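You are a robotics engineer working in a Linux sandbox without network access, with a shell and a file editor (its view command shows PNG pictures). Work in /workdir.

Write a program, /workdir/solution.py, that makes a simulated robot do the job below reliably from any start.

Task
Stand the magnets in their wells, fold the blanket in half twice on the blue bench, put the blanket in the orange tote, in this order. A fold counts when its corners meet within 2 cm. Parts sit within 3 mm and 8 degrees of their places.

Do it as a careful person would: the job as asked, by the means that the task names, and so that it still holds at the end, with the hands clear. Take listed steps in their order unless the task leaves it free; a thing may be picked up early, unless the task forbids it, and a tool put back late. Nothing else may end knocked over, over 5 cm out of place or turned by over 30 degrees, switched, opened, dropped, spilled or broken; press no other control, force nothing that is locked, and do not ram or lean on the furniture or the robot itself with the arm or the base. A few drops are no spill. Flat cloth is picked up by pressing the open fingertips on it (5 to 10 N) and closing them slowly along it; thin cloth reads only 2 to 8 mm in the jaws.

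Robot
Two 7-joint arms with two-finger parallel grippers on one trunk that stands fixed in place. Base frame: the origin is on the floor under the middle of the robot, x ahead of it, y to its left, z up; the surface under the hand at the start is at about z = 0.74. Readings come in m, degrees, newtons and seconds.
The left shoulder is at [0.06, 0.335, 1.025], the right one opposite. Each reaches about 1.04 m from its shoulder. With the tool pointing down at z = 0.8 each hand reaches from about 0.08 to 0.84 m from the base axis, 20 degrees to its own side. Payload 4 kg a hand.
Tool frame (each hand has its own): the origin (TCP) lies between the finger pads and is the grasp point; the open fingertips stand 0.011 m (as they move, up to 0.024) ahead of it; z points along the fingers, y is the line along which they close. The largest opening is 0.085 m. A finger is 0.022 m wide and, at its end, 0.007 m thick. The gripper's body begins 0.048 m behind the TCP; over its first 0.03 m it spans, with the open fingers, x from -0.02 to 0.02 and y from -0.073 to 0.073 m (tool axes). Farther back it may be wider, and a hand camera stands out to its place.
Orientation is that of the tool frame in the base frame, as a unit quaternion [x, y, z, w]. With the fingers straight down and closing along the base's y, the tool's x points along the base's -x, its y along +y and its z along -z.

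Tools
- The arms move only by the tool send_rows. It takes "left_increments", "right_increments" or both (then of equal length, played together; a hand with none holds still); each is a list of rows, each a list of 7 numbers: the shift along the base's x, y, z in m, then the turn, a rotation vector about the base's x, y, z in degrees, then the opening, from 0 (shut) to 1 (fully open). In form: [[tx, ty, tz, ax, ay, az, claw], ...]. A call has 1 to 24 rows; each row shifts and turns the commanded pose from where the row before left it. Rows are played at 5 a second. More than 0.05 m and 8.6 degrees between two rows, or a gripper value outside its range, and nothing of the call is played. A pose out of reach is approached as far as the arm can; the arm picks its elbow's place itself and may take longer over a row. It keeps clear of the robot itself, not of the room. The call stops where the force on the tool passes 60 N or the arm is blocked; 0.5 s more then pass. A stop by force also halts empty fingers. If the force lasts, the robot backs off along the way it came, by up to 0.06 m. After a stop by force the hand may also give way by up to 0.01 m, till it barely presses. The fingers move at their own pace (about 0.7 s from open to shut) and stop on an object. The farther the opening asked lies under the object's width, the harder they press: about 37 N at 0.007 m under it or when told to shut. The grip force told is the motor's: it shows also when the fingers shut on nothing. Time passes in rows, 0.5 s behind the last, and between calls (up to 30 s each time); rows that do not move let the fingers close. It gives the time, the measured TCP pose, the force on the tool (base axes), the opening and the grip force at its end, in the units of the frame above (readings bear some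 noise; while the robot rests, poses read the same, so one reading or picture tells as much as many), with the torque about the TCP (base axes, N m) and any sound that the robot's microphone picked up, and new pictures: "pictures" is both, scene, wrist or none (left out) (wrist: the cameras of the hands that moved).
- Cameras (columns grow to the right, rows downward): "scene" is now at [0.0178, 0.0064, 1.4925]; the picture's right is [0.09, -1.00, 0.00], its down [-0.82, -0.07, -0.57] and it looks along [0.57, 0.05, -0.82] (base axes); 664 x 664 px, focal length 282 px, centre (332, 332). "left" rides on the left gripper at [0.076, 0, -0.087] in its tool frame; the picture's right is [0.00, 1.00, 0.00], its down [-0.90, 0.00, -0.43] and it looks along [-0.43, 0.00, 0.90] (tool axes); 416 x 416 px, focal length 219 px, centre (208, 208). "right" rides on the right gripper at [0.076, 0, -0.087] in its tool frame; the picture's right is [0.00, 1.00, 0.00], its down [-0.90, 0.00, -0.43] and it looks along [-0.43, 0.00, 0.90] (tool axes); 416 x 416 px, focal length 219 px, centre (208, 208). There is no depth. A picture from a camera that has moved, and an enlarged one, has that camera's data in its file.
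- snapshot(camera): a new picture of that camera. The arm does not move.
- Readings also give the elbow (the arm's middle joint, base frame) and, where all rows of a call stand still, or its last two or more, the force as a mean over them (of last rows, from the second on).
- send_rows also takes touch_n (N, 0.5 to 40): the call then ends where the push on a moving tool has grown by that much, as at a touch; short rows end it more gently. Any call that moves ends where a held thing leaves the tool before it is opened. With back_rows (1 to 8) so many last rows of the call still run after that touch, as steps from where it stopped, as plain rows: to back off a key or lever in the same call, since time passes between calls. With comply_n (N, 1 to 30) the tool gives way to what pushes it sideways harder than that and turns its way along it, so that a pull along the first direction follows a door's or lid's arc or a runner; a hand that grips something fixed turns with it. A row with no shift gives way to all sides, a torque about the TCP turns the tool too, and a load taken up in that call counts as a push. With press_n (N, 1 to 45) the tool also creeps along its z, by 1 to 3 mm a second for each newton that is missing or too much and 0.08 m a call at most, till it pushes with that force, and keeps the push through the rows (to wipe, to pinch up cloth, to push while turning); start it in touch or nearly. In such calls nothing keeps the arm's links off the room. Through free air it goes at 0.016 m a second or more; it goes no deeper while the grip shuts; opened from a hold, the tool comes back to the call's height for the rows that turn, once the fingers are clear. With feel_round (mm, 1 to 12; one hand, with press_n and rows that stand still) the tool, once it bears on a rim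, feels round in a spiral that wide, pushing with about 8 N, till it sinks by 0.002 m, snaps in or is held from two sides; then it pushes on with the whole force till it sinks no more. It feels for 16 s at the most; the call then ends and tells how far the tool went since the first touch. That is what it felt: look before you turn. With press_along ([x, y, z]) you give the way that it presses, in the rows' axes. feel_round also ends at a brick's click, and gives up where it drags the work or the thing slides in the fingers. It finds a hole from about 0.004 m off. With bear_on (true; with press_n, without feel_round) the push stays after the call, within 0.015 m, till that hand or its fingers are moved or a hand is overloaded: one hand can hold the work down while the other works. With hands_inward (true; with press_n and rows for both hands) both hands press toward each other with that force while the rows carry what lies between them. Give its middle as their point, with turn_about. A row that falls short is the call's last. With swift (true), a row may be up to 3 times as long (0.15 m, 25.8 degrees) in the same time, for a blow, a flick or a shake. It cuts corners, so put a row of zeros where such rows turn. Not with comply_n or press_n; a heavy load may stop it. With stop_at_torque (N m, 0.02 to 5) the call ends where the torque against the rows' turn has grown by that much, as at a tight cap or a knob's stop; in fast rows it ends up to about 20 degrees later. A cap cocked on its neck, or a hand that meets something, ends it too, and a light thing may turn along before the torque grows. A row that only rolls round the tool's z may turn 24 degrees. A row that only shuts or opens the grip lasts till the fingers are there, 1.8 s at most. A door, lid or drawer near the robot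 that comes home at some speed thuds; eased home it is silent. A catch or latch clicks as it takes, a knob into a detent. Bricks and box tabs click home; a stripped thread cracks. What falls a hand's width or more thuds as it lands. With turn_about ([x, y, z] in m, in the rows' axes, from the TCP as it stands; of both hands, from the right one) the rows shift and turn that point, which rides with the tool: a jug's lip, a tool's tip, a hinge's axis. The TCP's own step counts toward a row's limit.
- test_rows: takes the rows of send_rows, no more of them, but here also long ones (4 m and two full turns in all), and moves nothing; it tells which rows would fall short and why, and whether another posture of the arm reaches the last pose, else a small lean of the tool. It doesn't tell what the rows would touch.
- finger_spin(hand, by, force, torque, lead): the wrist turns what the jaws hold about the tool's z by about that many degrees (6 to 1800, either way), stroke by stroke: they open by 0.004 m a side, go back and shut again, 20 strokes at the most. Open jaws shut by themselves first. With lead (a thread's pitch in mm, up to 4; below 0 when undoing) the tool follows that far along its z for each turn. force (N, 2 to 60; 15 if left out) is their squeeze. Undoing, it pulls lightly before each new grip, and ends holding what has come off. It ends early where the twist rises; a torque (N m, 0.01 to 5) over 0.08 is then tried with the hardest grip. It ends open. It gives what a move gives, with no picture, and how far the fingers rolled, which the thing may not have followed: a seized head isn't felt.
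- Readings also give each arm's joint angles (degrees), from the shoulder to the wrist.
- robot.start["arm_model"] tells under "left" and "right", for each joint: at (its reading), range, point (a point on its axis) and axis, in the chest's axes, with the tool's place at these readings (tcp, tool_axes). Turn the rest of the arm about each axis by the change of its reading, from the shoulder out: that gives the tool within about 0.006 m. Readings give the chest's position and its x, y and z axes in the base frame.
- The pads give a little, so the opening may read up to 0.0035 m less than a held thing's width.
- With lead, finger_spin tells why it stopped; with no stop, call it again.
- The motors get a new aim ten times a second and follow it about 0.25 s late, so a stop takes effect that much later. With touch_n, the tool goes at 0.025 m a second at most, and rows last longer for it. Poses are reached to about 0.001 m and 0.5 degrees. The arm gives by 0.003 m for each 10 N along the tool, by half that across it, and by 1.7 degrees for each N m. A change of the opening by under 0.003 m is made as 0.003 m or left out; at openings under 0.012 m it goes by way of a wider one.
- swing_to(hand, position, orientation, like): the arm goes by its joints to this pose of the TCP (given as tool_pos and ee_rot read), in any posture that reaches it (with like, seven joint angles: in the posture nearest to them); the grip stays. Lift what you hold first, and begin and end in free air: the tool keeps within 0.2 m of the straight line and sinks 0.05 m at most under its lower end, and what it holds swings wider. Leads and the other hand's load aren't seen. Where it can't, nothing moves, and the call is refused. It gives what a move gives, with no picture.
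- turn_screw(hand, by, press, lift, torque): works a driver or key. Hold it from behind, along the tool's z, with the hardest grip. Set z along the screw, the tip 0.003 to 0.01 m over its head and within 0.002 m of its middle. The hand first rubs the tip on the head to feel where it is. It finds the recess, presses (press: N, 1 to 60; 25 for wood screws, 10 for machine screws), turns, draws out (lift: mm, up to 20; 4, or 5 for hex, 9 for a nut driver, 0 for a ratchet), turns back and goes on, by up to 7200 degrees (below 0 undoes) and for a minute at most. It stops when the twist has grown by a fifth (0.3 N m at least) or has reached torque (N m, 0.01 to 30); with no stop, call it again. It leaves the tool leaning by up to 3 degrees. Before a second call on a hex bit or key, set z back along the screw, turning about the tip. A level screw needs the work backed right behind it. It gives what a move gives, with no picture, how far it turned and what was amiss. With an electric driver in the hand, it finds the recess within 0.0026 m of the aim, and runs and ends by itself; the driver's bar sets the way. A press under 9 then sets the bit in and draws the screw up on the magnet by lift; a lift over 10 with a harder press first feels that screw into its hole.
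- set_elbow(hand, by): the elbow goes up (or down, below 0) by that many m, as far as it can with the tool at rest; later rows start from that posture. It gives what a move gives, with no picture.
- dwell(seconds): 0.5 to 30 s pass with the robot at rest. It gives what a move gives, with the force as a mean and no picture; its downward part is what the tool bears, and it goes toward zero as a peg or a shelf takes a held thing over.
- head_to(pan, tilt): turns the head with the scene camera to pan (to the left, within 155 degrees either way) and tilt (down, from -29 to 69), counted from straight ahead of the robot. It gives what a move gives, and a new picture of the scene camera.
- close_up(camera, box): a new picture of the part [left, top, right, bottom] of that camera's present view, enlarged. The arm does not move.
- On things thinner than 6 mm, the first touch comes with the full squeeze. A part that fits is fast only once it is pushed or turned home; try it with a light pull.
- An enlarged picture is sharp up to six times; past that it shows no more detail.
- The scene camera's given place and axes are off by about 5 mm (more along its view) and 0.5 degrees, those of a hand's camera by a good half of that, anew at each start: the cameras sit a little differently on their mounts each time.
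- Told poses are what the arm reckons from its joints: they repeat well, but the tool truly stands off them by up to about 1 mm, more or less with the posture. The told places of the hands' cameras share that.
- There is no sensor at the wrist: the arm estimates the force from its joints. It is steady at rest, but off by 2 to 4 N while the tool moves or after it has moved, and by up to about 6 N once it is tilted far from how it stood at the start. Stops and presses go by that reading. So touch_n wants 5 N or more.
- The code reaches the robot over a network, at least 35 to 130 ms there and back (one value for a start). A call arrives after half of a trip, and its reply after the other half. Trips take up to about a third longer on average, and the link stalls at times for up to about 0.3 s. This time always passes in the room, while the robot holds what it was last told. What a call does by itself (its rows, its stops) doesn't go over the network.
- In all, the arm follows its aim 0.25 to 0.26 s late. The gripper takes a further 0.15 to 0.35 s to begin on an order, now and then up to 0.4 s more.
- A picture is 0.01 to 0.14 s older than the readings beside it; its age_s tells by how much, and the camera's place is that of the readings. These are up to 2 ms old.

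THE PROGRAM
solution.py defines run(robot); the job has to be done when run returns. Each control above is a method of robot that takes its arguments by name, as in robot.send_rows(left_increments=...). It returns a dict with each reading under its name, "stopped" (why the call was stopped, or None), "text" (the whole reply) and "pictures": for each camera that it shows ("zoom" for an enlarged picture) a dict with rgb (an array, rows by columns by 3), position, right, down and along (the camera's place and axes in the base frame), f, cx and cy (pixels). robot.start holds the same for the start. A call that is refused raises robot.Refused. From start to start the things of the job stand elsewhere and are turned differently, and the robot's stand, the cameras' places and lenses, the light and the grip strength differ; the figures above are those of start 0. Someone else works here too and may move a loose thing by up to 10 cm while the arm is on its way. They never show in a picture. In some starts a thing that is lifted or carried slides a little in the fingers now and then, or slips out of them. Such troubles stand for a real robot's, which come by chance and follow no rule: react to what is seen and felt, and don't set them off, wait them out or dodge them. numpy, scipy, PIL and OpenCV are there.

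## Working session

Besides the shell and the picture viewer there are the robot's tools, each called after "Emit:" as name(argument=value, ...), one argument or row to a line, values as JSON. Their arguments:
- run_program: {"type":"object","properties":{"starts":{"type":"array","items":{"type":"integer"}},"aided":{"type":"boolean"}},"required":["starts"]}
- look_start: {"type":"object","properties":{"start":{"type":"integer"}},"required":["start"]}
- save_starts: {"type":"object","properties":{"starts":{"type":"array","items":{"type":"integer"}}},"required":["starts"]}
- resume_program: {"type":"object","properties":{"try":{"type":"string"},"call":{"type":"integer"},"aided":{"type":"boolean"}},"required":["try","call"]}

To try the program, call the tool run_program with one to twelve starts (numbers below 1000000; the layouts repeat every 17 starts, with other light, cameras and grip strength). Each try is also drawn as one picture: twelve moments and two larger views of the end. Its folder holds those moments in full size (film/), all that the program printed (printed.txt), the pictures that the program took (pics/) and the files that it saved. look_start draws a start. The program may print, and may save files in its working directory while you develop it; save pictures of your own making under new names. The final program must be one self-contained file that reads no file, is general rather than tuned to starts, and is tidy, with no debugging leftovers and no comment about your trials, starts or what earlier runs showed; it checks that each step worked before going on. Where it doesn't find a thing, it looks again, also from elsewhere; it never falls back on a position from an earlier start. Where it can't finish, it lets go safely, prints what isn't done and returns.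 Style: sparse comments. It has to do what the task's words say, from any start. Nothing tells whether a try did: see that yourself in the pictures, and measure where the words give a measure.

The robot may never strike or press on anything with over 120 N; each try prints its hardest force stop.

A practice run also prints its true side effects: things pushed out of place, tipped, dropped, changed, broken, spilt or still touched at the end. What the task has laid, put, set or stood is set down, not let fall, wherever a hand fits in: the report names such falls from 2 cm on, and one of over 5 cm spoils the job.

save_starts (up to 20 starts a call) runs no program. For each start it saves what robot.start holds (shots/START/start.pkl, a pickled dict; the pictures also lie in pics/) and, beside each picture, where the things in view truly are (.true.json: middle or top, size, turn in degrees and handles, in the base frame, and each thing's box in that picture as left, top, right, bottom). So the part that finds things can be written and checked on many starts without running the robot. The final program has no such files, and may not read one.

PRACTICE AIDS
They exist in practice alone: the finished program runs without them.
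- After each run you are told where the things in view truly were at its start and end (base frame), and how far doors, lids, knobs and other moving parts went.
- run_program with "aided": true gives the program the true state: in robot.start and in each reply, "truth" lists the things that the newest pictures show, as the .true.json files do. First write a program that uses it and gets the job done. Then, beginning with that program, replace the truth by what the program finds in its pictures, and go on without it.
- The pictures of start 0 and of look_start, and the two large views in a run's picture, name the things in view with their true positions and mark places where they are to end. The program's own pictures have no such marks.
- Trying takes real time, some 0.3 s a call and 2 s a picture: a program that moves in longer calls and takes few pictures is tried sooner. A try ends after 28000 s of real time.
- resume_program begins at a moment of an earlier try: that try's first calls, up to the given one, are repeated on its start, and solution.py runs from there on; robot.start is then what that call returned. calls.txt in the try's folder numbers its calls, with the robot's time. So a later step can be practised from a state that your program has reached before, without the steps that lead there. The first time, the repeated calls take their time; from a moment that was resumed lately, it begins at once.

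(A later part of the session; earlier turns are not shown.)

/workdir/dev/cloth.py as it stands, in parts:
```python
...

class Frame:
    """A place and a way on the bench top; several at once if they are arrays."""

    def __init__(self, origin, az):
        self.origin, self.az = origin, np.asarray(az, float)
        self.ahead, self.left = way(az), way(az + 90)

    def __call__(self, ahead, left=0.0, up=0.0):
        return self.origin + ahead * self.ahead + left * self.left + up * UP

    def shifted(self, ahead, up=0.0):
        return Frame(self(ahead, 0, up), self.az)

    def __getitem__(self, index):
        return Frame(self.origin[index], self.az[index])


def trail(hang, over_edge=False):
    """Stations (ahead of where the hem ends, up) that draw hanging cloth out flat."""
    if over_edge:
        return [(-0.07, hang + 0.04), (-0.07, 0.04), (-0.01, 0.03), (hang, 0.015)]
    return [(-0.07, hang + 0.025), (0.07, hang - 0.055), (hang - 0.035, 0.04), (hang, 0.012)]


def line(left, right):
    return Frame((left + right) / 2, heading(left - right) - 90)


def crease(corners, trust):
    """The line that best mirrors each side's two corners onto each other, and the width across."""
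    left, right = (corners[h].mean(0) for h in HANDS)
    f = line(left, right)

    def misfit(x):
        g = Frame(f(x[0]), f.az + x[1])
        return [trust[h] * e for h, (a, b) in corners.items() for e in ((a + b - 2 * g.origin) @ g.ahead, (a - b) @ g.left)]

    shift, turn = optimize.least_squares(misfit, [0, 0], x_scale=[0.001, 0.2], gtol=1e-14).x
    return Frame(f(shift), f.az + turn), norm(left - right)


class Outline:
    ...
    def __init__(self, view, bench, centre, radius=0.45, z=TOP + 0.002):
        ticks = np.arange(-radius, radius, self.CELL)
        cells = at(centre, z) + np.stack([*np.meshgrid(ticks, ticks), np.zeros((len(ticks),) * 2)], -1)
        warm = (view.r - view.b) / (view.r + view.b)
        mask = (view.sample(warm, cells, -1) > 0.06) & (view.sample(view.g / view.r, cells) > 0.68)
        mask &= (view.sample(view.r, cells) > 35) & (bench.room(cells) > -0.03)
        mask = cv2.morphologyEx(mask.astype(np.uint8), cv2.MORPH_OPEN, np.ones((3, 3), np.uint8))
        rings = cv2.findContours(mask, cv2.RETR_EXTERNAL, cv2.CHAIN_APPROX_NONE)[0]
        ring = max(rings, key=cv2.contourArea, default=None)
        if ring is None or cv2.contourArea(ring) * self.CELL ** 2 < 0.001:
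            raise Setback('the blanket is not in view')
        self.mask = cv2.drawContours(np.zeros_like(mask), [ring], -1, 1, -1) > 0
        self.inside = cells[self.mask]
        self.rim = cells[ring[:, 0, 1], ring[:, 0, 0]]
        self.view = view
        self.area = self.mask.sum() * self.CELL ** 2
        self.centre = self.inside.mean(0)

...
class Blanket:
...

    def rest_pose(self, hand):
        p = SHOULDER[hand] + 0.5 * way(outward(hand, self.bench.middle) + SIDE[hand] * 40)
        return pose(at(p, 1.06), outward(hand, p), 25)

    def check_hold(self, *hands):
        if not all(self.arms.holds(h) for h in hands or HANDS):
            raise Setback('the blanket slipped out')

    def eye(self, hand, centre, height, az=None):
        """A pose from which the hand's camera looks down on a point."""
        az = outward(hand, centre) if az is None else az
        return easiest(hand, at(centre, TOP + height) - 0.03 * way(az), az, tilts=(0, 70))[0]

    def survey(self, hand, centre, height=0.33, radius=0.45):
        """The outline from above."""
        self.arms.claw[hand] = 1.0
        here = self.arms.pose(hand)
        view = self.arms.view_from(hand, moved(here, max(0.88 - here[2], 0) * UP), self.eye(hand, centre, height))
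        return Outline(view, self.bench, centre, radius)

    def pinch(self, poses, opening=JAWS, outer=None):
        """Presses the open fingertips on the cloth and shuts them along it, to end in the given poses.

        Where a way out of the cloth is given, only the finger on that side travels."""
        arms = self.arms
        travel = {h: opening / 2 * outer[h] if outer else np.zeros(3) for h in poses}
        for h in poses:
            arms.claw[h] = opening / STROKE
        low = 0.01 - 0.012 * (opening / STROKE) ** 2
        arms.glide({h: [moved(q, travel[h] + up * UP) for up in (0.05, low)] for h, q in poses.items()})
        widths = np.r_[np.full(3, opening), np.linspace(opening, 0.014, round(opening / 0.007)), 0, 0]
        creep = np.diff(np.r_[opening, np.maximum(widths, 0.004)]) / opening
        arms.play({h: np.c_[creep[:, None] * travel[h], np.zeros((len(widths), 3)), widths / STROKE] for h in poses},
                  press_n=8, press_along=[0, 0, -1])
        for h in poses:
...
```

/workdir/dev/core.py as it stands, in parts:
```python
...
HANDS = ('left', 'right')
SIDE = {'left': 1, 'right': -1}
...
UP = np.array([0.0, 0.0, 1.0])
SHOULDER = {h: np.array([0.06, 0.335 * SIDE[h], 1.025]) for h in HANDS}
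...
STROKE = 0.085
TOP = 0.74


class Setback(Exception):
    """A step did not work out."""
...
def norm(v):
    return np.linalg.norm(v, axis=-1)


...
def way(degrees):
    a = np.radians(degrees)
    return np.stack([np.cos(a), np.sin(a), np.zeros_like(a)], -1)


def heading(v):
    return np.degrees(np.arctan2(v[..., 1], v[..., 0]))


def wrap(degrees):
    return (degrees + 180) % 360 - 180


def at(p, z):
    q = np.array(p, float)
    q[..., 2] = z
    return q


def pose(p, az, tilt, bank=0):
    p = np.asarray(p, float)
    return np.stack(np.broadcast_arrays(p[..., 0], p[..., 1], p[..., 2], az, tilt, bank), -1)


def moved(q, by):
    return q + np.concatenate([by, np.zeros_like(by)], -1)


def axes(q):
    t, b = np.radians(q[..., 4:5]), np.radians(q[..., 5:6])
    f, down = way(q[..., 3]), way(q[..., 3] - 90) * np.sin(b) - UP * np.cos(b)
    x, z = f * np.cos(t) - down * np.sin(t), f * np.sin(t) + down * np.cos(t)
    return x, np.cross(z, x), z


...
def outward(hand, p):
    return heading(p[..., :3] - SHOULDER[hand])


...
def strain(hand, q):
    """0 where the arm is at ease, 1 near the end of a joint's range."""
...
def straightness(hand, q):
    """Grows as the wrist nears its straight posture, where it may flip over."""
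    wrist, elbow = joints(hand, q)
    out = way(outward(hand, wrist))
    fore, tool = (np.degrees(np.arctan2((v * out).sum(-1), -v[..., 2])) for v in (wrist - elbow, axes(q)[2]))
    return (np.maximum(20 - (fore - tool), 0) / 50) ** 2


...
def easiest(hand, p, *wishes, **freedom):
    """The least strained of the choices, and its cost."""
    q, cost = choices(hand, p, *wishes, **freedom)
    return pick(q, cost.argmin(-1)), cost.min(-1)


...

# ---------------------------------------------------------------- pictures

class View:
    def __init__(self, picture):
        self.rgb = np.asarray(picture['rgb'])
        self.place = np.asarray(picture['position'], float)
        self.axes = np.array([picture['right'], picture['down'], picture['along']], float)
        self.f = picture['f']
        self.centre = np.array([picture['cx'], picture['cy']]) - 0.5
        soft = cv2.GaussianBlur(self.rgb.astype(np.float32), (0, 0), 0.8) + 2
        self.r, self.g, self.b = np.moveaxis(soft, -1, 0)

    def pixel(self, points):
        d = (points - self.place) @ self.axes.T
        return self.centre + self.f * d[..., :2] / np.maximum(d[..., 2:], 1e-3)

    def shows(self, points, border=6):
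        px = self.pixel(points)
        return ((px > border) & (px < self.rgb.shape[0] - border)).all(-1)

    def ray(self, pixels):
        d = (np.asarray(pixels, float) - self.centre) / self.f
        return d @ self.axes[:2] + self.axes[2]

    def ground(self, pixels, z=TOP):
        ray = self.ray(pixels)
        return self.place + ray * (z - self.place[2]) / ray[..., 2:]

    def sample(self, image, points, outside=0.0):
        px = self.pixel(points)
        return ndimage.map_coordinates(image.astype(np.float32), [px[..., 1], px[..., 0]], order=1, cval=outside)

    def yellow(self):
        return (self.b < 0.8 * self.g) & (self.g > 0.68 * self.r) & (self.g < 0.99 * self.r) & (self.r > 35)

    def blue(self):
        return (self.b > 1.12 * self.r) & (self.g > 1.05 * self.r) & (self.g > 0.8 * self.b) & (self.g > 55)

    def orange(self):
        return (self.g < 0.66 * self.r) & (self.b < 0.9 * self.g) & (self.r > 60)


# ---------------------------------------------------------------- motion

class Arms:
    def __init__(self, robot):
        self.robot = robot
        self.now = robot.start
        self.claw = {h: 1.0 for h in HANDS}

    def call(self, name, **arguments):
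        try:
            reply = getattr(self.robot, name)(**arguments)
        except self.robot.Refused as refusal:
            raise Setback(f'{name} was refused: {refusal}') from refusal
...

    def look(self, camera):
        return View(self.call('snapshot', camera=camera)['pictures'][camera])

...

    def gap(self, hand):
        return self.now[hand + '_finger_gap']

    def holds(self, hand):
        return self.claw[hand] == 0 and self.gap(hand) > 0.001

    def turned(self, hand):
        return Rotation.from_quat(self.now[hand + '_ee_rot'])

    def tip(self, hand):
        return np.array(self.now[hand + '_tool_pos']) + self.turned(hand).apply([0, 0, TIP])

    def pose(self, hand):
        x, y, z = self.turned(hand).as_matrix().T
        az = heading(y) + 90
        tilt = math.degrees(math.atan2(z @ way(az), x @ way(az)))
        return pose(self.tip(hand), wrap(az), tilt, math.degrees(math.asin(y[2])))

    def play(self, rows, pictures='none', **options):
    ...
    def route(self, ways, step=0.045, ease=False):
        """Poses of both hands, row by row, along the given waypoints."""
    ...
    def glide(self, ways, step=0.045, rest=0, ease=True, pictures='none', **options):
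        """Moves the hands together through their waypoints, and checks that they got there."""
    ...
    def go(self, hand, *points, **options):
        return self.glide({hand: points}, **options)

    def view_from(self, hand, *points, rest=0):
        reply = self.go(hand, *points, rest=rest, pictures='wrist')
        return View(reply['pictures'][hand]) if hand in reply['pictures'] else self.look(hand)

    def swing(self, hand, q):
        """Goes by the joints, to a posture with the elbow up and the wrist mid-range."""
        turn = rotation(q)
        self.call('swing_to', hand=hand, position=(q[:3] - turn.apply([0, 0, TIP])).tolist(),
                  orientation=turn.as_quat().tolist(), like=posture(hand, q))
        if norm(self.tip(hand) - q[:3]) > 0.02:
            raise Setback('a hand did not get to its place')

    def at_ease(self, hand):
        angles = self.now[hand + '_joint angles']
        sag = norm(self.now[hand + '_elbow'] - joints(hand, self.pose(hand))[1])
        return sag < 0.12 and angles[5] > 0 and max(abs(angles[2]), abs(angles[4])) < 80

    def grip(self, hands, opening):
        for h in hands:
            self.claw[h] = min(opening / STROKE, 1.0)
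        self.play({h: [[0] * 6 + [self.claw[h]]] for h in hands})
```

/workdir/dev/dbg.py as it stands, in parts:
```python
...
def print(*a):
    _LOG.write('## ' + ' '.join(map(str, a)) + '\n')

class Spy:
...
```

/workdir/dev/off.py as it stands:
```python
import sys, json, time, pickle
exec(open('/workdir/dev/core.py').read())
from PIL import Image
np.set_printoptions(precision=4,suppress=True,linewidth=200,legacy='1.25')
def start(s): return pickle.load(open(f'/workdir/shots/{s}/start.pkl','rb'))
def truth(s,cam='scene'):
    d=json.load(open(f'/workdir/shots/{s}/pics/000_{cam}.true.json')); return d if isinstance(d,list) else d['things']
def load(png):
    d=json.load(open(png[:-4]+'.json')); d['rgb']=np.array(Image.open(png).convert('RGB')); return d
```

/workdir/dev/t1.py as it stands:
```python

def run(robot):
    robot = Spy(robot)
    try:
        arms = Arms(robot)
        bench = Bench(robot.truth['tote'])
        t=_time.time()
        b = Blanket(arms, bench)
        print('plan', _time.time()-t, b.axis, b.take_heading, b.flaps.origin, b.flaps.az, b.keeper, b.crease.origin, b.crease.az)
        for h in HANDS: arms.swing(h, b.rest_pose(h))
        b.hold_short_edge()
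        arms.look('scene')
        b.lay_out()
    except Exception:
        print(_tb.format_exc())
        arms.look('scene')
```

```bash
cd /workdir; cat > /tmp/b.py <<'E'
exec(open('/workdir/dev/off.py').read())
exec(open('/workdir/dev/cloth.py').read().split('def trail')[0])
tiles=[]
for s in range(17):
    S=start(s); T={t['name']:t for t in truth(s)}
    F=Frame(at(T['tote']['centre'],TOP),T['tote']['yaw']+90)
    u,v=np.meshgrid(np.arange(0.5,-0.35,-0.004),np.arange(1.0,-0.4,-0.004),indexing='ij')
    cells=F(u[...,None],v[...,None])
    free=(u>-0.19)&(u<0.4)&(v>0.14)&(v<0.69)
    line=''
    for cam in ('scene','left','right'):
        V=View(S['pictures'][cam]); r,g,b=(V.sample(c,cells,1) for c in (V.r,V.g,V.b))
        loose=(b>1.12*r)&(g>1.05*r)&(g>55)
        m=free&loose
        floor=(u<-0.26)&(r>20)&(v>0)
        if m.sum()>200:
            line+=' | %s t %s g %s B %s'%(cam[0],np.percentile((r/b)[m],[3,50,97]).round(2),np.percentile((g/b)[m],[3,50,97]).round(2),np.percentile(g[m],[3,50,97]).astype(int))
            if floor.sum()>50: line+=' fl %.2f'%np.median((r/b)[floor])
    print(s,line)
E
python3 /tmp/b.py
```

```text
0  | s t [0.73 0.74 0.82] g [0.89 0.9  0.94] B [103 156 175] fl 1.01 | l t [0.71 0.72 0.74] g [0.88 0.89 0.9 ] B [138 165 187] fl 0.97 | r t [0.76 0.77 0.81] g [0.92 0.93 0.94] B [130 193 212] fl 1.04
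1  | s t [0.75 0.76 0.82] g [0.9  0.91 0.93] B [ 92 114 133] fl 1.07 | l t [0.71 0.72 0.75] g [0.89 0.9  0.91] B [ 95 124 146] fl 1.00 | r t [0.74 0.75 0.77] g [0.9  0.9  0.91] B [101 153 158]
2  | s t [0.73 0.75 0.8 ] g [0.89 0.91 0.93] B [109 171 195] fl 1.02 | l t [0.77 0.79 0.81] g [0.91 0.92 0.93] B [161 187 218] fl 1.08 | r t [0.82 0.83 0.85] g [0.93 0.94 0.95] B [134 160 171] fl 1.15
3  | s t [0.68 0.7  0.84] g [0.86 0.87 0.92] B [ 76 133 156] fl 0.96 | l t [0.66 0.67 0.81] g [0.85 0.86 0.91] B [115 185 210] fl 0.91 | r t [0.76 0.77 0.79] g [0.9  0.91 0.92] B [118 141 154] fl 1.05
4  | s t [0.71 0.72 0.75] g [0.89 0.9  0.91] B [108 134 145] fl 1.00 | l t [0.77 0.78 0.81] g [0.9  0.9  0.92] B [100 158 168] fl 1.06 | r t [0.78 0.8  0.85] g [0.92 0.93 0.95] B [ 77 159 187] fl 1.07
5  | s t [0.81 0.83 0.85] g [0.94 0.95 0.96] B [117 138 156] fl 1.15 | l t [0.76 0.77 0.8 ] g [0.91 0.92 0.93] B [106 165 188] fl 1.05 | r t [0.77 0.78 0.82] g [0.92 0.93 0.94] B [103 175 183]
6  | s t [0.73 0.75 0.8 ] g [0.9  0.91 0.93] B [101 148 169] fl 1.02 | l t [0.75 0.76 0.78] g [0.91 0.92 0.93] B [116 148 172] fl 1.05 | r t [0.73 0.74 0.8 ] g [0.9  0.9  0.91] B [136 155 163] fl 1.00
7  | s t [0.77 0.79 0.82] g [0.93 0.95 0.96] B [ 92 115 137] fl 1.10 | l t [0.78 0.79 0.81] g [0.93 0.94 0.96] B [116 149 179] fl 1.09 | r t [0.84 0.85 0.88] g [0.95 0.97 0.99] B [105 143 174]
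8  | s t [0.81 0.82 0.86] g [0.96 0.97 0.99] B [ 93 125 142] fl 1.15 | l t [0.88 0.89 0.89] g [0.99 0.99 1.  ] B [145 160 190] fl 1.25 | r t [0.81 0.82 0.84] g [0.94 0.95 0.96] B [141 156 162] fl 1.13
9  | s t [0.67 0.69 0.89] g [0.86 0.87 0.95] B [105 167 200] fl 0.92 | l t [0.69 0.7  0.84] g [0.87 0.88 0.94] B [114 187 217] fl 0.93 | r t [0.74 0.75 0.77] g [0.9  0.91 0.93] B [119 177 212]
10  | s t [0.66 0.67 0.78] g [0.86 0.86 0.9 ] B [ 81 145 166] fl 0.92 | l t [0.76 0.77 0.79] g [0.91 0.92 0.93] B [141 161 193] fl 1.06 | r t [0.75 0.76 0.78] g [0.89 0.9  0.91] B [135 164 178] fl 1.04
11  | s t [0.69 0.7  0.8 ] g [0.86 0.87 0.91] B [100 136 159] fl 0.97 | l t [0.77 0.78 0.81] g [0.92 0.93 0.94] B [131 160 189] fl 1.09 | r t [0.77 0.78 0.8 ] g [0.92 0.93 0.94] B [101 162 186] fl 1.07
12  | s t [0.76 0.77 0.78] g [0.91 0.92 0.93] B [122 152 170] fl 1.05 | l t [0.74 0.76 0.78] g [0.89 0.9  0.91] B [141 185 215] | r t [0.75 0.76 0.78] g [0.89 0.89 0.9 ] B [118 172 182]
13  | s t [0.76 0.77 0.81] g [0.93 0.94 0.96] B [100 131 151] fl 1.07 | l t [0.76 0.77 0.79] g [0.91 0.92 0.94] B [139 164 199] fl 1.07 | r t [0.75 0.75 0.84] g [0.92 0.92 0.94] B [104 134 146]
14  | s t [0.81 0.82 0.85] g [0.93 0.94 0.95] B [ 98 118 138] fl 1.14 | l t [0.8  0.82 0.84] g [0.93 0.94 0.96] B [124 143 161] fl 1.13 | r t [0.82 0.83 0.85] g [0.94 0.94 0.95] B [110 132 137]
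15  | s t [0.8  0.81 0.85] g [0.94 0.95 0.96] B [122 151 166] fl 1.12 | l t [0.81 0.82 0.84] g [0.93 0.94 0.95] B [145 167 191] fl 1.13 | r t [0.87 0.88 0.89] g [0.97 0.98 0.99] B [142 162 184] fl 1.21
16  | s t [0.67 0.68 0.89] g [0.86 0.87 0.94] B [106 145 208] fl 0.94 | l t [0.71 0.73 0.75] g [0.9  0.91 0.92] B [121 153 179] fl 1.00
```

```bash
cd /workdir; cp dev/core.py dev/core_v2.py; cp dev/cloth.py dev/cloth_v3.py; python3 - <<'E'
s=open('dev/core.py').read()
a=s.index('# ---------------------------------------------------------------- pictures')
b=s.index('# ---------------------------------------------------------------- motion')
frame='''class Frame:
    """A place and a way on the bench top; several at once if they are arrays."""

    def __init__(self, origin, az):
        self.origin, self.az = origin, np.asarray(az, float)
        self.ahead, self.left = way(az), way(az + 90)

    def __call__(self, ahead, left=0.0, up=0.0):
        return self.origin + ahead * self.ahead + left * self.left + up * UP

    def __getitem__(self, index):
        return Frame(self.origin[index], self.az[index])

    def shifted(self, ahead, up=0.0):
        return Frame(self(ahead, 0, up), self.az)

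    def local(self, points):
        d = points[..., :3] - self.origin
        return d @ self.ahead, d @ self.left


def grid(centre, radius, cell):
    ticks = np.arange(-radius, radius, cell)
    return centre + np.stack([*np.meshgrid(ticks, ticks, indexing='ij'), np.zeros((len(ticks),) * 2)], -1)


'''
pics='''# ---------------------------------------------------------------- pictures

def rings(mask):
    """The outlines of a mask's patches as (column, row), largest first."""
    found = cv2.findContours(mask.astype(np.uint8), cv2.RETR_EXTERNAL, cv2.CHAIN_APPROX_NONE)[0]
    return [ring[:, 0] for ring in sorted(found, key=cv2.contourArea, reverse=True)]


def filled(ring, like):
    return cv2.fillPoly(np.zeros(like.shape, np.uint8), [ring], 1) > 0


class View:
    def __init__(self, picture, gain=1.0, shift=(0, 0, 0)):
        self.rgb = np.asarray(picture['rgb'])
        self.axes = np.array([picture['right'], picture['down'], picture['along']], float)
        self.place = np.asarray(picture['position'], float) + shift @ self.axes
        self.f = picture['f']
        self.centre = np.array([picture['cx'], picture['cy']]) - 0.5
        soft = cv2.GaussianBlur(self.rgb.astype(np.float32), (0, 0), 0.8) * gain + 2
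        self.r, self.g, self.b = np.moveaxis(soft, -1, 0)

    def pixel(self, points):
        d = (points - self.place) @ self.axes.T
        return self.centre + self.f * d[..., :2] / np.maximum(d[..., 2:], 1e-3)

    def shows(self, points, border=6):
        px = self.pixel(points)
        return ((px > border) & (px < self.rgb.shape[0] - border)).all(-1)

    def ray(self, pixels):
        d = (np.asarray(pixels, float) - self.centre) / self.f
        return d @ self.axes[:2] + self.axes[2]

    def ground(self, pixels, z=TOP):
        ray = self.ray(pixels)
        return self.place + ray * (z - self.place[2]) / np.minimum(ray[..., 2:], -0.05)

    def sample(self, image, points, outside=0.0):
        px = self.pixel(points)
        return ndimage.map_coordinates(image.astype(np.float32), [px[..., 1], px[..., 0]], order=1, cval=outside)

    def yellow(self):
        return (self.b < 0.8 * self.g) & (self.g > 0.68 * self.r) & (self.g < 0.99 * self.r) & (self.r > 35)

    def orange(self):
        return (self.g < 0.68 * self.r) & (self.b < 0.9 * self.g) & (self.r > 60)

    def pale_blue(self):
        return (self.r < 0.84 * self.b) & (self.g > 0.83 * self.b) & (self.g < 0.99 * self.b) & (self.g > 65)

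    def deep_blue(self):
        return (self.r < 0.6 * self.b) & (self.g < 0.78 * self.b) & (self.b > 45)

    def patches(self, mask, z):
        """The middle, radius and roundness of each patch of a mask, laid onto a level."""
        labels, _ = ndimage.label(mask)
        for pixels in ndimage.value_indices(labels, ignore_value=0).values():
            points = self.ground(np.stack(pixels[::-1], -1), z)
            areas = ((points - self.place) @ self.axes[2]) ** 3 / (self.f ** 2 * (self.place[2] - z))
            middle = np.average(points, 0, areas)
            radius = math.sqrt(abs(areas.sum()) / math.pi)
            yield middle, radius, radius / max(norm(points - middle).max(), radius)

    def white_balance(self):
        """Gains that give the bench, the bluest wide surface, its true tint."""
        lit = np.stack([self.r, self.g, self.b], -1)[(self.g > 60) & (self.b < 250)]
        tint = lit[:, 0] / lit[:, 2]
        gain = BENCH_TINT / np.median(lit[tint < 1.08 * np.percentile(tint, 4)], 0)
        return gain / gain[1]

    def mount_error(self, tcp, turn, gap):
        """How far the camera sits off its told place, from the open fingers' outline; None if that is not clear."""
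        pads = tcp + turn.apply([[x, s * gap / 2, z] for s in (-1, 1)
                                 for x, z in ((0.011, 0.011), (-0.011, 0.011), (-0.011, -0.02))])
        px = self.pixel(pads).reshape(2, 3, 2)
        rows = np.arange(int(px[0, 0, 1]) + 14, int(px[0, 1, 1]) + 26)
        edges = []
        for (column, _), s in zip(px[:, 1], (-1, 1)):
            columns = int(column) + s * np.arange(-14, 28)
            strip = self.rgb[rows[:, None], columns].sum(-1).astype(float)
            level = (strip[:, :4].mean(1) + np.percentile(strip, 15, axis=1)) / 2
            first = np.maximum((strip < level[:, None]).argmax(1), 1)
            light, dark = (strip[np.arange(len(rows)), first + k] for k in (-1, 0))
            edges.append(columns[first] - s * (level - dark) / np.maximum(light - dark, 1))

        def misfit(shift):
            outline = self.pixel(pads - shift @ self.axes).reshape(2, 3, 2)
            return np.concatenate([np.interp(rows, p[:, 1], p[:, 0]) - e for p, e in zip(outline, edges)])

        fit = optimize.least_squares(misfit, np.zeros(3), x_scale=0.001, loss='cauchy', f_scale=0.5)
        return fit.x if np.percentile(abs(fit.fun), 90) < 0.8 else None


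'''
s=s[:a]+pics+s[b:]
s=s.replace("def pose(p, az, tilt, bank=0):", frame+"def pose(p, az, tilt, bank=0):")
s=s.replace("TOP = 0.74\n","TOP = 0.74\nBENCH_TINT = np.array([0.75, 0.91, 1.0])\n")
s=s.replace('''        self.claw = {h: 1.0 for h in HANDS}

    def call''','''        self.claw = {h: 1.0 for h in HANDS}
        self.gain, self.shift = {}, {}
        scene = View(robot.start['pictures']['scene'])
        self.focus = scene.ground(scene.centre)

    def call''')
a=s.index("    def look(self, camera):"); b=s.index("    def gap(self, hand):")
s=s[:a]+'''    def look(self, camera, reply=None):
        """A camera's view, from a reply if it holds one; the camera is calibrated as soon as a view allows it."""
        if not reply or camera not in reply['pictures']:
            reply = self.call('snapshot', camera=camera)
        picture = reply['pictures'][camera]
        if camera not in self.gain:
            self.gain[camera] = View(picture).white_balance()
        if camera in HANDS and camera not in self.shift and self.gap(camera) > STROKE - 0.0005:
            shift = View(picture).mount_error(self.now[camera + '_tool_pos'], self.turned(camera), self.gap(camera))
            print('shift', camera, shift, self.gain[camera])
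            if shift is not None:
                self.shift[camera] = shift
        return View(picture, self.gain[camera], self.shift.get(camera, (0, 0, 0)))

'''+s[b:]
s=s.replace('''        reply = self.go(hand, *points, rest=rest, pictures='wrist')
        return View(reply['pictures'][hand]) if hand in reply['pictures'] else self.look(hand)
''','''        return self.look(hand, self.go(hand, *points, rest=rest, pictures='wrist'))
''')
s+='''
    def rest_pose(self, hand):
        p = SHOULDER[hand] + 0.5 * way(outward(hand, self.focus) + SIDE[hand] * 40)
        return pose(at(p, 1.06), outward(hand, p), 25)

    def rise(self, *hands, z=0.88):
        low = {h: [moved(self.pose(h), (z - self.tip(h)[2]) * UP)] for h in hands if self.tip(h)[2] < z - 0.01}
        if low:
            self.glide(low)

    def reach(self, goals, pictures='none'):
        """Takes the open hands to their poses or else their rests; by way of these if they are in each other's way."""
        for h in HANDS:
            self.claw[h] = 1.0
        goals = {h: goals.get(h, self.rest_pose(h)) for h in HANDS}
        cramped = [h for h in HANDS if not self.at_ease(h)]
        direct = self.room(self.route({h: [goals[h]] for h in HANDS}))
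        if cramped or direct.min() < min(0.04, direct[0] - 0.005, direct[-1] - 0.005):
            self.rise(*HANDS)
            for h in sorted(HANDS, key=lambda h: -self.room(self.route({h: [self.rest_pose(h)]})).min()):
                (self.swing if h in cramped else self.go)(h, self.rest_pose(h))
        return self.glide({h: [goals[h]] for h in HANDS}, pictures=pictures)


def eye(hand, centre, height):
    """A pose from which the hand's camera looks down on a point."""
    return easiest(hand, at(centre, TOP + height) - 0.03 * way(outward(hand, centre)), tilts=(0, 70))[0]


def nearer(point):
    """The hand that gets to a point more easily."""
    return min(HANDS, key=lambda h: easiest(h, point, tilts=(0, 40 + 100 * (point[2] - TOP)))[1]
               + 0.2 * norm(point - SHOULDER[h]))
'''
s=s.replace('''        return sag < 0.12 and angles[5] > 0 and max(abs(angles[2]), abs(angles[4])) < 80
''','''        return sag < 0.12 and angles[5] > 0 and max(abs(angles[2]), abs(angles[4])) < 80
''')
open('dev/core.py','w').write(s)
E
cat > dev/room.py <<'E'


# ---------------------------------------------------------------- the tote and the bench

RIM, FLOOR = 0.032, 0.004


class Tote(Frame):
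    """The tote's middle and long axis, as one view shows them."""

    def __init__(self, view, az):
        ring = next(iter(rings(view.orange())), None)
        if ring is None:
            raise Setback('the tote is not in view')
        rim = view.ground(ring, TOP + RIM)
        centre, size, turn = cv2.minAreaRect(rim[:, :2].astype(np.float32))
        self.width, self.length = sorted(size)
        if not 0.12 < self.width < self.length < 0.6:
            raise Setback('the tote is not in view')
        turn += 90 * (size[0] < size[1])
        super().__init__(np.r_[centre, TOP], az + wrap(2 * (turn - az)) / 2)
        hull = cv2.contourArea(cv2.convexHull(rim[:, :2].astype(np.float32)))
        self.whole = view.shows(rim, 3).all() and hull > 0.94 * self.width * self.length

    def outside(self, points):
        """How far points lie outside the rim."""
        ahead, left = self.local(points)
        return np.maximum(abs(ahead) - self.length / 2, abs(left) - self.width / 2)


def sight_tote(arms):
    """The tote as the scene camera shows it."""
    view = arms.look('scene')
    pan = float(heading(view.axes[2]))
    for turn in (35, -35, 70, -70, 0):
        try:
            return Tote(view, pan)
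        except Setback:
            view = arms.look('scene', arms.call('head_to', pan=pan + turn, tilt=50))
    raise Setback('the tote was not found')


def survey_tote(arms, tote):
    """The tote and a view of it from above."""
    hand = nearer(tote(0, 0, 0.33))
    for back, aside in ((0.1, 0), (0.12, 0), (0.15, 0.06), (0.15, -0.06), (0.05, 0)):
        spot = tote.origin - back * way(outward(hand, tote.origin)) + aside * tote.left
        arms.rise(*HANDS, z=0.82)
        view = arms.look(hand, arms.reach({hand: eye(hand, spot, 0.3)}))
        try:
            tote = Tote(view, tote.az)
        except Setback:
            arms.reach({})
            tote = sight_tote(arms)
            continue
        print('tote', tote.origin, tote.az, tote.length, tote.width, tote.whole)
        if tote.whole and norm(tote.origin - spot) < back + 0.06:
            return tote, view
    raise Setback('got no clear view of the tote')


class Bench:
    """A map of the blue bench: its near edge, the blanket's place, and the room round that."""
    CELL, RADIUS = 0.005, 0.9

    def __init__(self, views, centre, tote):
        self.tote = tote
        self.cells = cells = grid(at(centre, TOP), self.RADIUS, self.CELL)
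        blue = ndimage.binary_opening(np.any([v.sample(v.pale_blue(), cells) > 0.5 for v in views], 0), iterations=2)
        if not blue.any():
            raise Setback('the bench is not in view')
        ring = rings(ndimage.binary_closing(blue, iterations=4))[0]
        hull = filled(cv2.convexHull(ring), blue)
        yellow = np.any([v.sample(v.yellow(), cells) > 0.5 for v in views], 0) & hull & ~blue
        heap = next(iter(rings(ndimage.binary_opening(yellow, iterations=2))), None)
        if heap is None:
            raise Setback('the blanket is not in view')
        heap = filled(heap, blue)
        self.heap = cells[heap].mean(0)
        free = (blue | ndimage.binary_dilation(heap, iterations=3)) & hull
        free = ~ndimage.binary_opening(~free, iterations=2, border_value=1) | (tote.outside(cells) < 0.03) & hull
        self.space = self.CELL * (ndimage.distance_transform_edt(free) - ndimage.distance_transform_edt(~free))
        self.clutter = self.CELL * ndimage.distance_transform_edt(~ndimage.binary_opening(hull & ~free, iterations=3))
        self.front = self.near_edge(ring)
        self.ahead = self.front.ahead
        spots = cells[::3, ::3].reshape(-1, 3)
        self.spots = spots[(self.room(spots) > 0.012) & (norm(spots - self.heap) < 0.55)]
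        self.middle = self.spots[self.room(self.spots).argmax()]

    def near_edge(self, ring):
        rim = self.cells[ring[:, 1], ring[:, 0]]
        corners = cv2.approxPolyDP(cv2.convexHull(ring), 3, True)[:, 0]
        corners = self.cells[corners[:, 1], corners[:, 0]]
        sides = [line(a, b) for a, b in zip(corners, np.roll(corners, 1, 0))]
        sides = [Frame(f.origin, f.az + 180 * (f.local(self.heap)[0] < 0)) for f in sides]
        f = max(sides, key=lambda f: (f.origin @ f.ahead > 0) * (abs(f.local(rim)[0]) < 0.015).sum())
        ahead, left = f.local(rim[abs(f.local(rim)[0]) < 0.02])
        slope, offset = np.polyfit(left, ahead, 1)
        return Frame(f(offset), wrap(f.az - math.degrees(slope)))

    def read(self, field, points):
        index = (points[..., :2] - self.cells[0, 0, :2]) / self.CELL
        values = ndimage.map_coordinates(field, index.reshape(-1, 2).T, order=1, mode='nearest')
        return values.reshape(index.shape[:-1])

    def room(self, points):
        """How far points lie from anything that is not free bench."""
        return np.minimum(self.read(self.space, points), self.tote.outside(points))

    def headroom(self, centres, radii):
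        """How far the lowest of some balls is above what stands on the bench."""
        outside = self.tote.outside(centres)
        floor = np.where(abs(outside) < 0.7 * radii + 0.004, RIM + 0.004, (outside < 0) * 0.008)
        floor = np.where(self.read(self.clutter, centres) < radii, 0.13, floor)
        return (centres[..., 2] - radii - TOP - floor).min(-1)

    def edge(self, margin):
        """Frames along the near edge that have free bench to both sides."""
        along = self.front.local(self.heap)[1] + np.arange(-0.5, 0.5, 0.01)[:, None]
        room = np.min([self.room(self.front(a, along + s * margin)) for a in (0.04, 0.14, 0.24) for s in (-1, 0, 1)], 0)
        along = along[room >= min(room.max(), 0.004)]
        return Frame(self.front(0, along), np.full(len(along), self.front.az))


def line(left, right):
    return Frame((left + right) / 2, heading(left - right) - 90)


def survey_bench(arms, tote):
    """Maps the bench from the head and both hands."""
    reply = arms.reach({}, pictures='both')
    bench = Bench([arms.look(camera, reply) for camera in ('scene', *HANDS)], arms.focus, tote)
    arms.focus = bench.middle
    return bench
E
cat > dev/magnets.py <<'E'


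# ---------------------------------------------------------------- the magnets

KNOB, KNOB_LEVEL, WELL, WELL_LEVEL = 0.011, 0.029, 0.017, 0.008
CARRY = 0.047


def knobs(view, foot=0.0):
    return [(p, roundness) for p, radius, roundness in view.patches(view.deep_blue(), TOP + foot + KNOB_LEVEL)
            if 0.65 * KNOB < radius < 1.6 * KNOB]


def wells(view):
    return [p for p, radius, roundness in view.patches(view.orange(), TOP + WELL_LEVEL)
            if 0.7 * WELL < radius < 1.2 * WELL and roundness > 0.75]


def apart(a, b):
    return norm((a - b)[..., :2])


def gripping(point, az, tilt, foot):
    """The pose in which the fingertips hold the knob of a magnet that stands at a point."""
    q = pose(at(point, TOP + foot + KNOB_LEVEL), az, tilt)
    return moved(q, 0.011 * axes(q)[2])


def peering(point, az, tilt, up):
    """The pose that puts the hand's camera straight over a point."""
    q = pose(at(point, TOP + up), az, tilt)
    x, _, z = axes(q)
    return moved(q, at(0.111 * z - 0.076 * x, 0))


class Magnets:
    def __init__(self, arms, tote):
        self.arms, self.tote = arms, tote
        self.row = np.zeros((0, 2))

    def places(self):
        return self.tote(self.row[:, :1], self.row[:, 1:])

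    def survey(self):
        """The loose magnets and the wells without a magnet."""
        self.tote, view = survey_tote(self.arms, self.tote)
        for p in wells(view):
            if self.tote.outside(p) < -WELL and not (apart(self.places(), p) < WELL).any():
                self.row = np.r_[self.row, [self.tote.local(p)]]
        if not len(self.row):
            raise Setback('the wells are not in view')
        seen = np.array([p for p, _ in knobs(view, FLOOR)]).reshape(-1, 3)
        distance = apart(seen[:, None], self.places())
        print('survey', self.row, seen, distance.min(1))
        return list(seen[distance.min(1) > 0.006]), self.places()[(distance > 0.006).all(0)]

    def near_tote(self, points):
        return [p for p in points if self.tote.outside(p) < 0.3]

    def search(self):
        """Looks round the tote for magnets that are not in its row of wells."""
        for ahead, left in ((0.2, 0), (-0.25, 0), (0, -0.25), (0, 0.3), (0.25, -0.2), (0.25, 0.3)):
            spot = self.tote(ahead, left, 0.3)
            hand = nearer(spot)
            q = eye(hand, spot, 0.3)
            if strain(hand, q) < 1:
                view = self.arms.look(hand, self.arms.reach({hand: q}))
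                loose = self.near_tote(p for p, _ in knobs(view) if apart(self.places(), p).min() > WELL)
                if loose:
                    return loose
        return []

    def plan(self, magnet, well, others):
        """The hand, its tilt, and its headings at the magnet and at the well."""
        tilts = np.arange(-10, 41, 5)
        picks = gripping(magnet, (self.tote.az + np.arange(0, 360, 15))[:, None], tilts, 0)
        x, y, z = (a[..., None, :] for a in axes(picks))
        edges = np.array(list(itertools.product((-0.011, 0, 0.011), (-0.028, -0.018, 0.018, 0.028), (0, 0.02))))
        fingers = picks[..., None, :3] + edges[:, :1] * x + edges[:, 1:2] * y - edges[:, 2:] * z
        room = np.min([abs(self.tote.outside(fingers)), *(apart(fingers, p) - KNOB for p in others)], 0).min(-1)
        drops = gripping(well, (self.tote.az + np.arange(0, 360, 90))[:, None], tilts, FLOOR)
        plans = []
        for h in HANDS:
            pick_cost, drop_cost = (
                strain(h, q) + straightness(h, q) + strain(h, peering(p, q[..., 3], look, 0.065))
                + (wrap(q[..., 3] - outward(h, p)) / 250) ** 2
                for q, p, look in ((picks, magnet, tilts), (drops, well, np.minimum(tilts, 15))))
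            pick_cost += (np.maximum(0.012 - room, 0) / 0.008) ** 2
            drop_cost += np.array([0, 0.15, 0, 0.15])[:, None]
            cost = pick_cost.min(0) + drop_cost.min(0) + (tilts / 60) ** 2
            i = cost.argmin()
            plans.append((cost[i], h, tilts[i], picks[pick_cost[:, i].argmin(), i, 3], drops[drop_cost[:, i].argmin(), i, 3]))
        print('plan', min(plans))
        return min(plans)[1:]

    def centre_on(self, hand, find, point, az, tilt, up):
        """Looks from straight above until the thing found nearest to a point lies under the camera."""
        for _ in range(4):
            found = find(self.arms.view_from(hand, peering(point, az, tilt, up), rest=1))
            best = min(found, key=lambda p: apart(p, point), default=None)
            if best is None or apart(best, point) > 0.13:
                break
            if apart(best, point) < 0.01:
                return best
            point = best
        raise Setback('a magnet or its well is not where it was seen')

    def calibrate(self, hand):
        for spot in (self.tote(0.08), self.tote(0.1, 0.25), self.tote(0, 0.2), self.tote(0.2)):
            if hand not in self.arms.shift:
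                self.arms.look(hand, self.arms.reach({hand: eye(hand, spot, 0.1)}))

    def take(self, hand, magnet, az, tilt):
        """Grips the knob; gives how far it sits ahead of where it should in the jaws, and the height of its foot."""
        arms = self.arms
        foot = FLOOR * (self.tote.outside(magnet) < 0)
        arms.claw[hand] = 0.036 / STROKE
        aim = self.centre_on(hand, lambda view: [p for p, _ in knobs(view, foot)], magnet, az, tilt, 0.08)
        print('knob', aim, aim - magnet)
        if apart(aim, magnet) > 0.015:
            raise Setback('the magnet was moved')
        q = gripping(aim, az, tilt, foot)
        arms.go(hand, moved(q, 0.035 * UP), moved(q, 0.022 * UP))
        arms.go(hand, q, step=0.005, ease=False, touch_n=8)
        arms.grip([hand], 0)
        if not 1.5 * KNOB < arms.gap(hand) < 2.4 * KNOB:
            raise Setback('missed the magnet')
        miss = q[:3] - arms.tip(hand)
        print('miss', miss, arms.gap(hand))
        return miss @ way(az), foot + miss[2]

    def lower(self, hand, q, depth):
        """Comes down to a pose until the magnet bears on something; gives the height that is left."""
        arms = self.arms
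        arms.go(hand, moved(q, -depth * UP), step=0.002, ease=False, touch_n=7)
        return arms.tip(hand)[2] - q[2]

    def put(self, hand, well, az, tilt, ahead, foot):
        """Stands the held magnet in a well; gives the well's place and whether the magnet went right down."""
        arms = self.arms
        arms.go(hand, moved(arms.pose(hand), (CARRY - foot) * UP), step=0.03)
        well = self.centre_on(hand, wells, well, az, min(tilt, 15), 0.018 + CARRY)
        q = gripping(well - ahead * way(az), az, tilt, FLOOR)
        arms.go(hand, moved(q, (CARRY - FLOOR) * UP), moved(q, 0.016 * UP), step=0.025, rest=1)
        print('well', well, 'off', q[:3] - arms.tip(hand))
        height = self.lower(hand, q, 0.008)
        print('height', height, q[:3] - arms.tip(hand))
        if height > 0.003:
            arms.play({hand: [[0] * 7] * 3}, press_n=9, press_along=[0, 0, -1], feel_round=5)
            height = arms.tip(hand)[2] - q[2]
            print('felt', height, q[:3] - arms.tip(hand))
        return well, height < 0.003

    def release(self, hand):
        self.arms.grip([hand], 0.031)
        self.arms.rise(hand, z=TOP + 0.06)

    def move(self, magnet, well, others):
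        arms = self.arms
        hand, tilt, pick_az, drop_az = self.plan(magnet, well, others)
        self.calibrate(hand)
        arms.reach({hand: peering(magnet, pick_az, tilt, 0.14)})
        for _ in range(3):
            try:
                ahead, foot = self.take(hand, magnet, pick_az, tilt)
                well, down = self.put(hand, well, drop_az, tilt, ahead, foot)
            except Setback:
                if arms.holds(hand):
                    q = gripping(magnet, pick_az, tilt, 0)
                    arms.go(hand, moved(arms.pose(hand), (q[2] + CARRY - arms.tip(hand)[2]) * UP), moved(q, CARRY * UP))
                    self.lower(hand, q, 0.008)
                raise
            finally:
                self.release(hand)
            view = arms.view_from(hand, peering(well, drop_az, min(tilt, 15), 0.08), rest=1)
            magnet = min((p for p, _ in knobs(view, FLOOR)), key=lambda p: apart(p, well), default=None)
            print('seated', down, None if magnet is None else magnet - well)
            if magnet is None or apart(magnet, well) > 0.03 or apart(magnet, well) < (0.003 if down else 0.0015):
                return
            pick_az = drop_az

    def stand(self):
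        """Stands the magnets in the wells, until the wells are full or no magnet is left."""
        for _ in range(14):
            loose, empty = self.survey()
            if not len(empty):
                return True
            loose = self.near_tote(loose) or self.search()
            if not loose:
                break
            magnet = min(loose, key=lambda p: apart(self.places(), p).min())
            others = [p for p in loose if p is not magnet]
            try:
                self.move(magnet, max(empty, key=lambda p: apart(p, magnet)), others)
            except Setback as setback:
                print('setback', setback)
        return False
E
cat > dev/t12.py <<'E'

def run(robot):
    robot = Spy(robot)
    try:
        arms = Arms(robot)
        for h in HANDS: arms.swing(h, arms.rest_pose(h))
        for h in HANDS: arms.look(h)
        m = Magnets(arms, sight_tote(arms))
        print('rough', m.tote.origin, m.tote.az, m.tote.length, m.tote.width, robot.truth.get('tote'))
        print('RESULT', m.stand())
        bench = survey_bench(arms, m.tote)
        print('bench', bench.front.az, m.tote.local(bench.front.origin), m.tote.local(bench.middle), bench.room(bench.middle), m.tote.local(bench.heap))
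    except Exception:
        print(_tb.format_exc())
        arms.look('scene')
E
cat > build.sh <<'E'
#!/bin/sh
cat dev/core.py dev/room.py dev/magnets.py dev/cloth.py dev/dbg.py ${1:-dev/t1.py} > solution.py && python3 -m py_compile solution.py
E
python3 - <<'E'
s=open('/workdir/dev/cloth.py').read()
a=s.index('class Frame:'); b=s.index('def trail(')
s=s[:a]+s[b:]
a=s.index('def line('); b=s.index('def crease(')
s=s[:a]+s[b:]
open('/workdir/dev/cloth.py','w').write(s)
E
cat > dev/off.py <<'E'
import sys, json, time, pickle, glob
exec(''.join(open(f'/workdir/dev/{f}.py').read() for f in ('core','room','magnets','cloth')))
from PIL import Image
np.set_printoptions(precision=4,suppress=True,linewidth=200,legacy='1.25')
def start(s): return pickle.load(open(f'/workdir/shots/{s}/start.pkl','rb'))
def truth(s,cam='scene'):
    d=json.load(open(f'/workdir/shots/{s}/pics/000_{cam}.true.json')); return d if isinstance(d,list) else d['things']
def load(png):
    d=json.load(open(png[:-4]+'.json')); d['rgb']=np.array(Image.open(png).convert('RGB')); return d
def balanced(p): return View(p, View(p).white_balance())
E
cat > /tmp/b.py <<'E'
exec(open('/workdir/dev/off.py').read())
tiles=[]
for s in range(17):
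    S=start(s); T={t['name']:t for t in truth(s)}
    F=Frame(at(T['tote']['centre'],TOP),T['tote']['yaw']+90)
    V=[balanced(S['pictures'][c]) for c in ('scene','left','right')]
    focus=V[0].ground(V[0].centre)
    t=Tote(V[0],heading(V[0].axes[2]))
    t0=time.time(); b=Bench(V[:2] if s==16 else V,focus,t)
    print(s,'focus',np.array(F.local(focus)),'tote',np.array(F.local(t.origin)),round(t.az-F.az,1),round(t.length,3),round(t.width,3),t.whole,'front',round(b.front.az-F.az,1),F.local(b.front.origin)[0].round(3),'mid',np.array(F.local(b.middle)),b.room(b.middle).round(3),'heap',np.array(F.local(b.heap)),round(time.time()-t0,2))
    u,v=np.meshgrid(np.arange(0.5,-0.35,-0.004),np.arange(1.2,-0.4,-0.004),indexing='ij')
    cells=F(u[...,None],v[...,None])
    im=np.stack([V[0].sample(c,cells) for c in (V[0].r,V[0].g,V[0].b)],-1).clip(0,255)
    im[b.room(cells)>0]=im[b.room(cells)>0]*0.5+[0,120,0]; im[b.read(b.clutter,cells)<0.001]*=[1,0.4,0.4]
    tiles.append(im.astype(np.uint8))
tiles+= [tiles[0]*0]*3
Image.fromarray(np.vstack([np.hstack(tiles[i:i+4]) for i in range(0,20,4)])).save('v/a.png')
E
python3 /tmp/b.py
```

```text
0 focus [-0.0781  0.167 ] tote [-0.0177 -0.0058] 0.2 0.354 0.226 True front 0.2 -0.232 mid [-0.0031  0.347 ] 0.233 heap [-0.0068  0.4871] 0.07
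1 focus [0.0714 0.1016] tote [-0.009   0.0081] -0.2 0.357 0.232 True front -0.0 -0.223 mid [0.0564 0.4466] 0.272 heap [0.1256 0.4211] 0.07
2 focus [-0.1107  0.1485] tote [-0.0029 -0.0017] 0.4 0.362 0.229 True front 0.4 -0.223 mid [-0.0057  0.3285] 0.216 heap [0.0459 0.3922] 0.06
3 focus [0.1044 0.2296] tote [-0.0031 -0.0058] 0.1 0.357 0.226 True front 0.3 -0.218 mid [0.0294 0.3646] 0.247 heap [0.0719 0.5266] 0.07
4 focus [0.0433 0.1549] tote [-0.0093  0.0073] -0.2 0.354 0.228 True front 0.4 -0.223 mid [0.0751 0.42  ] 0.297 heap [0.079  0.3833] 0.06
5 focus [0.0301 0.1027] tote [-0.0067 -0.0006] -0.4 0.358 0.232 True front -0.2 -0.22 mid [0.0451 0.4327] 0.262 heap [0.0259 0.3904] 0.07
6 focus [-0.0007  0.1797] tote [-0.0001 -0.0062] 0.3 0.364 0.231 True front 0.7 -0.221 mid [-0.0157  0.4947] 0.21 heap [0.0071 0.4785] 0.06
7 focus [0.0331 0.4871] tote [-0.0017  0.0038] 0.1 0.354 0.24 True front 0.3 -0.217 mid [0.0781 0.4121] 0.288 heap [0.1416 0.4355] 0.06
8 focus [0.1109 0.2269] tote [-0.0119  0.0013] -0.0 0.354 0.227 True front 0.3 -0.225 mid [-0.0241  0.3169] 0.19 heap [0.0022 0.473 ] 0.07
9 focus [0.0917 0.4984] tote [-0.0081  0.0115] -0.0 0.357 0.243 True front -0.0 -0.225 mid [0.1367 0.4234] 0.29 heap [0.0899 0.3784] 0.07
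10 focus [0.0415 0.119 ] tote [0.0118 0.0106] 0.2 0.366 0.23 True front -0.3 -0.21 mid [0.0415 0.389 ] 0.255 heap [0.1092 0.4279] 0.07
11 focus [0.0538 0.1669] tote [-0.0141  0.    ] -0.0 0.356 0.231 True front -0.5 -0.227 mid [0.0688 0.4069] 0.291 heap [0.1174 0.3719] 0.07
12 focus [0.016  0.1412] tote [-0.0087  0.0038] -0.2 0.355 0.232 True front -0.1 -0.223 mid [0.121  0.4112] 0.292 heap [0.1154 0.3904] 0.07
13 focus [0.0228 0.153 ] tote [0.0046 0.    ] 0.2 0.363 0.233 True front 0.5 -0.217 mid [0.0828 0.423 ] 0.295 heap [0.046  0.4245] 0.07
14 focus [-0.0852  0.2102] tote [-0.0185  0.0064] -0.2 0.351 0.228 True front -0.0 -0.23 mid [0.0648 0.4202] 0.292 heap [0.056  0.5201] 0.07
15 focus [0.0667 0.1637] tote [-0.0066 -0.0027] 0.2 0.358 0.232 True front 0.0 -0.223 mid [0.0817 0.4187] 0.295 heap [0.0387 0.4322] 0.07
16 focus [-0.0431  0.1288] tote [-0.0117 -0.0032] -0.5 0.36 0.236 True front -0.3 -0.225 mid [0.0769 0.4138] 0.293 heap [0.1188 0.3927] 0.06
```

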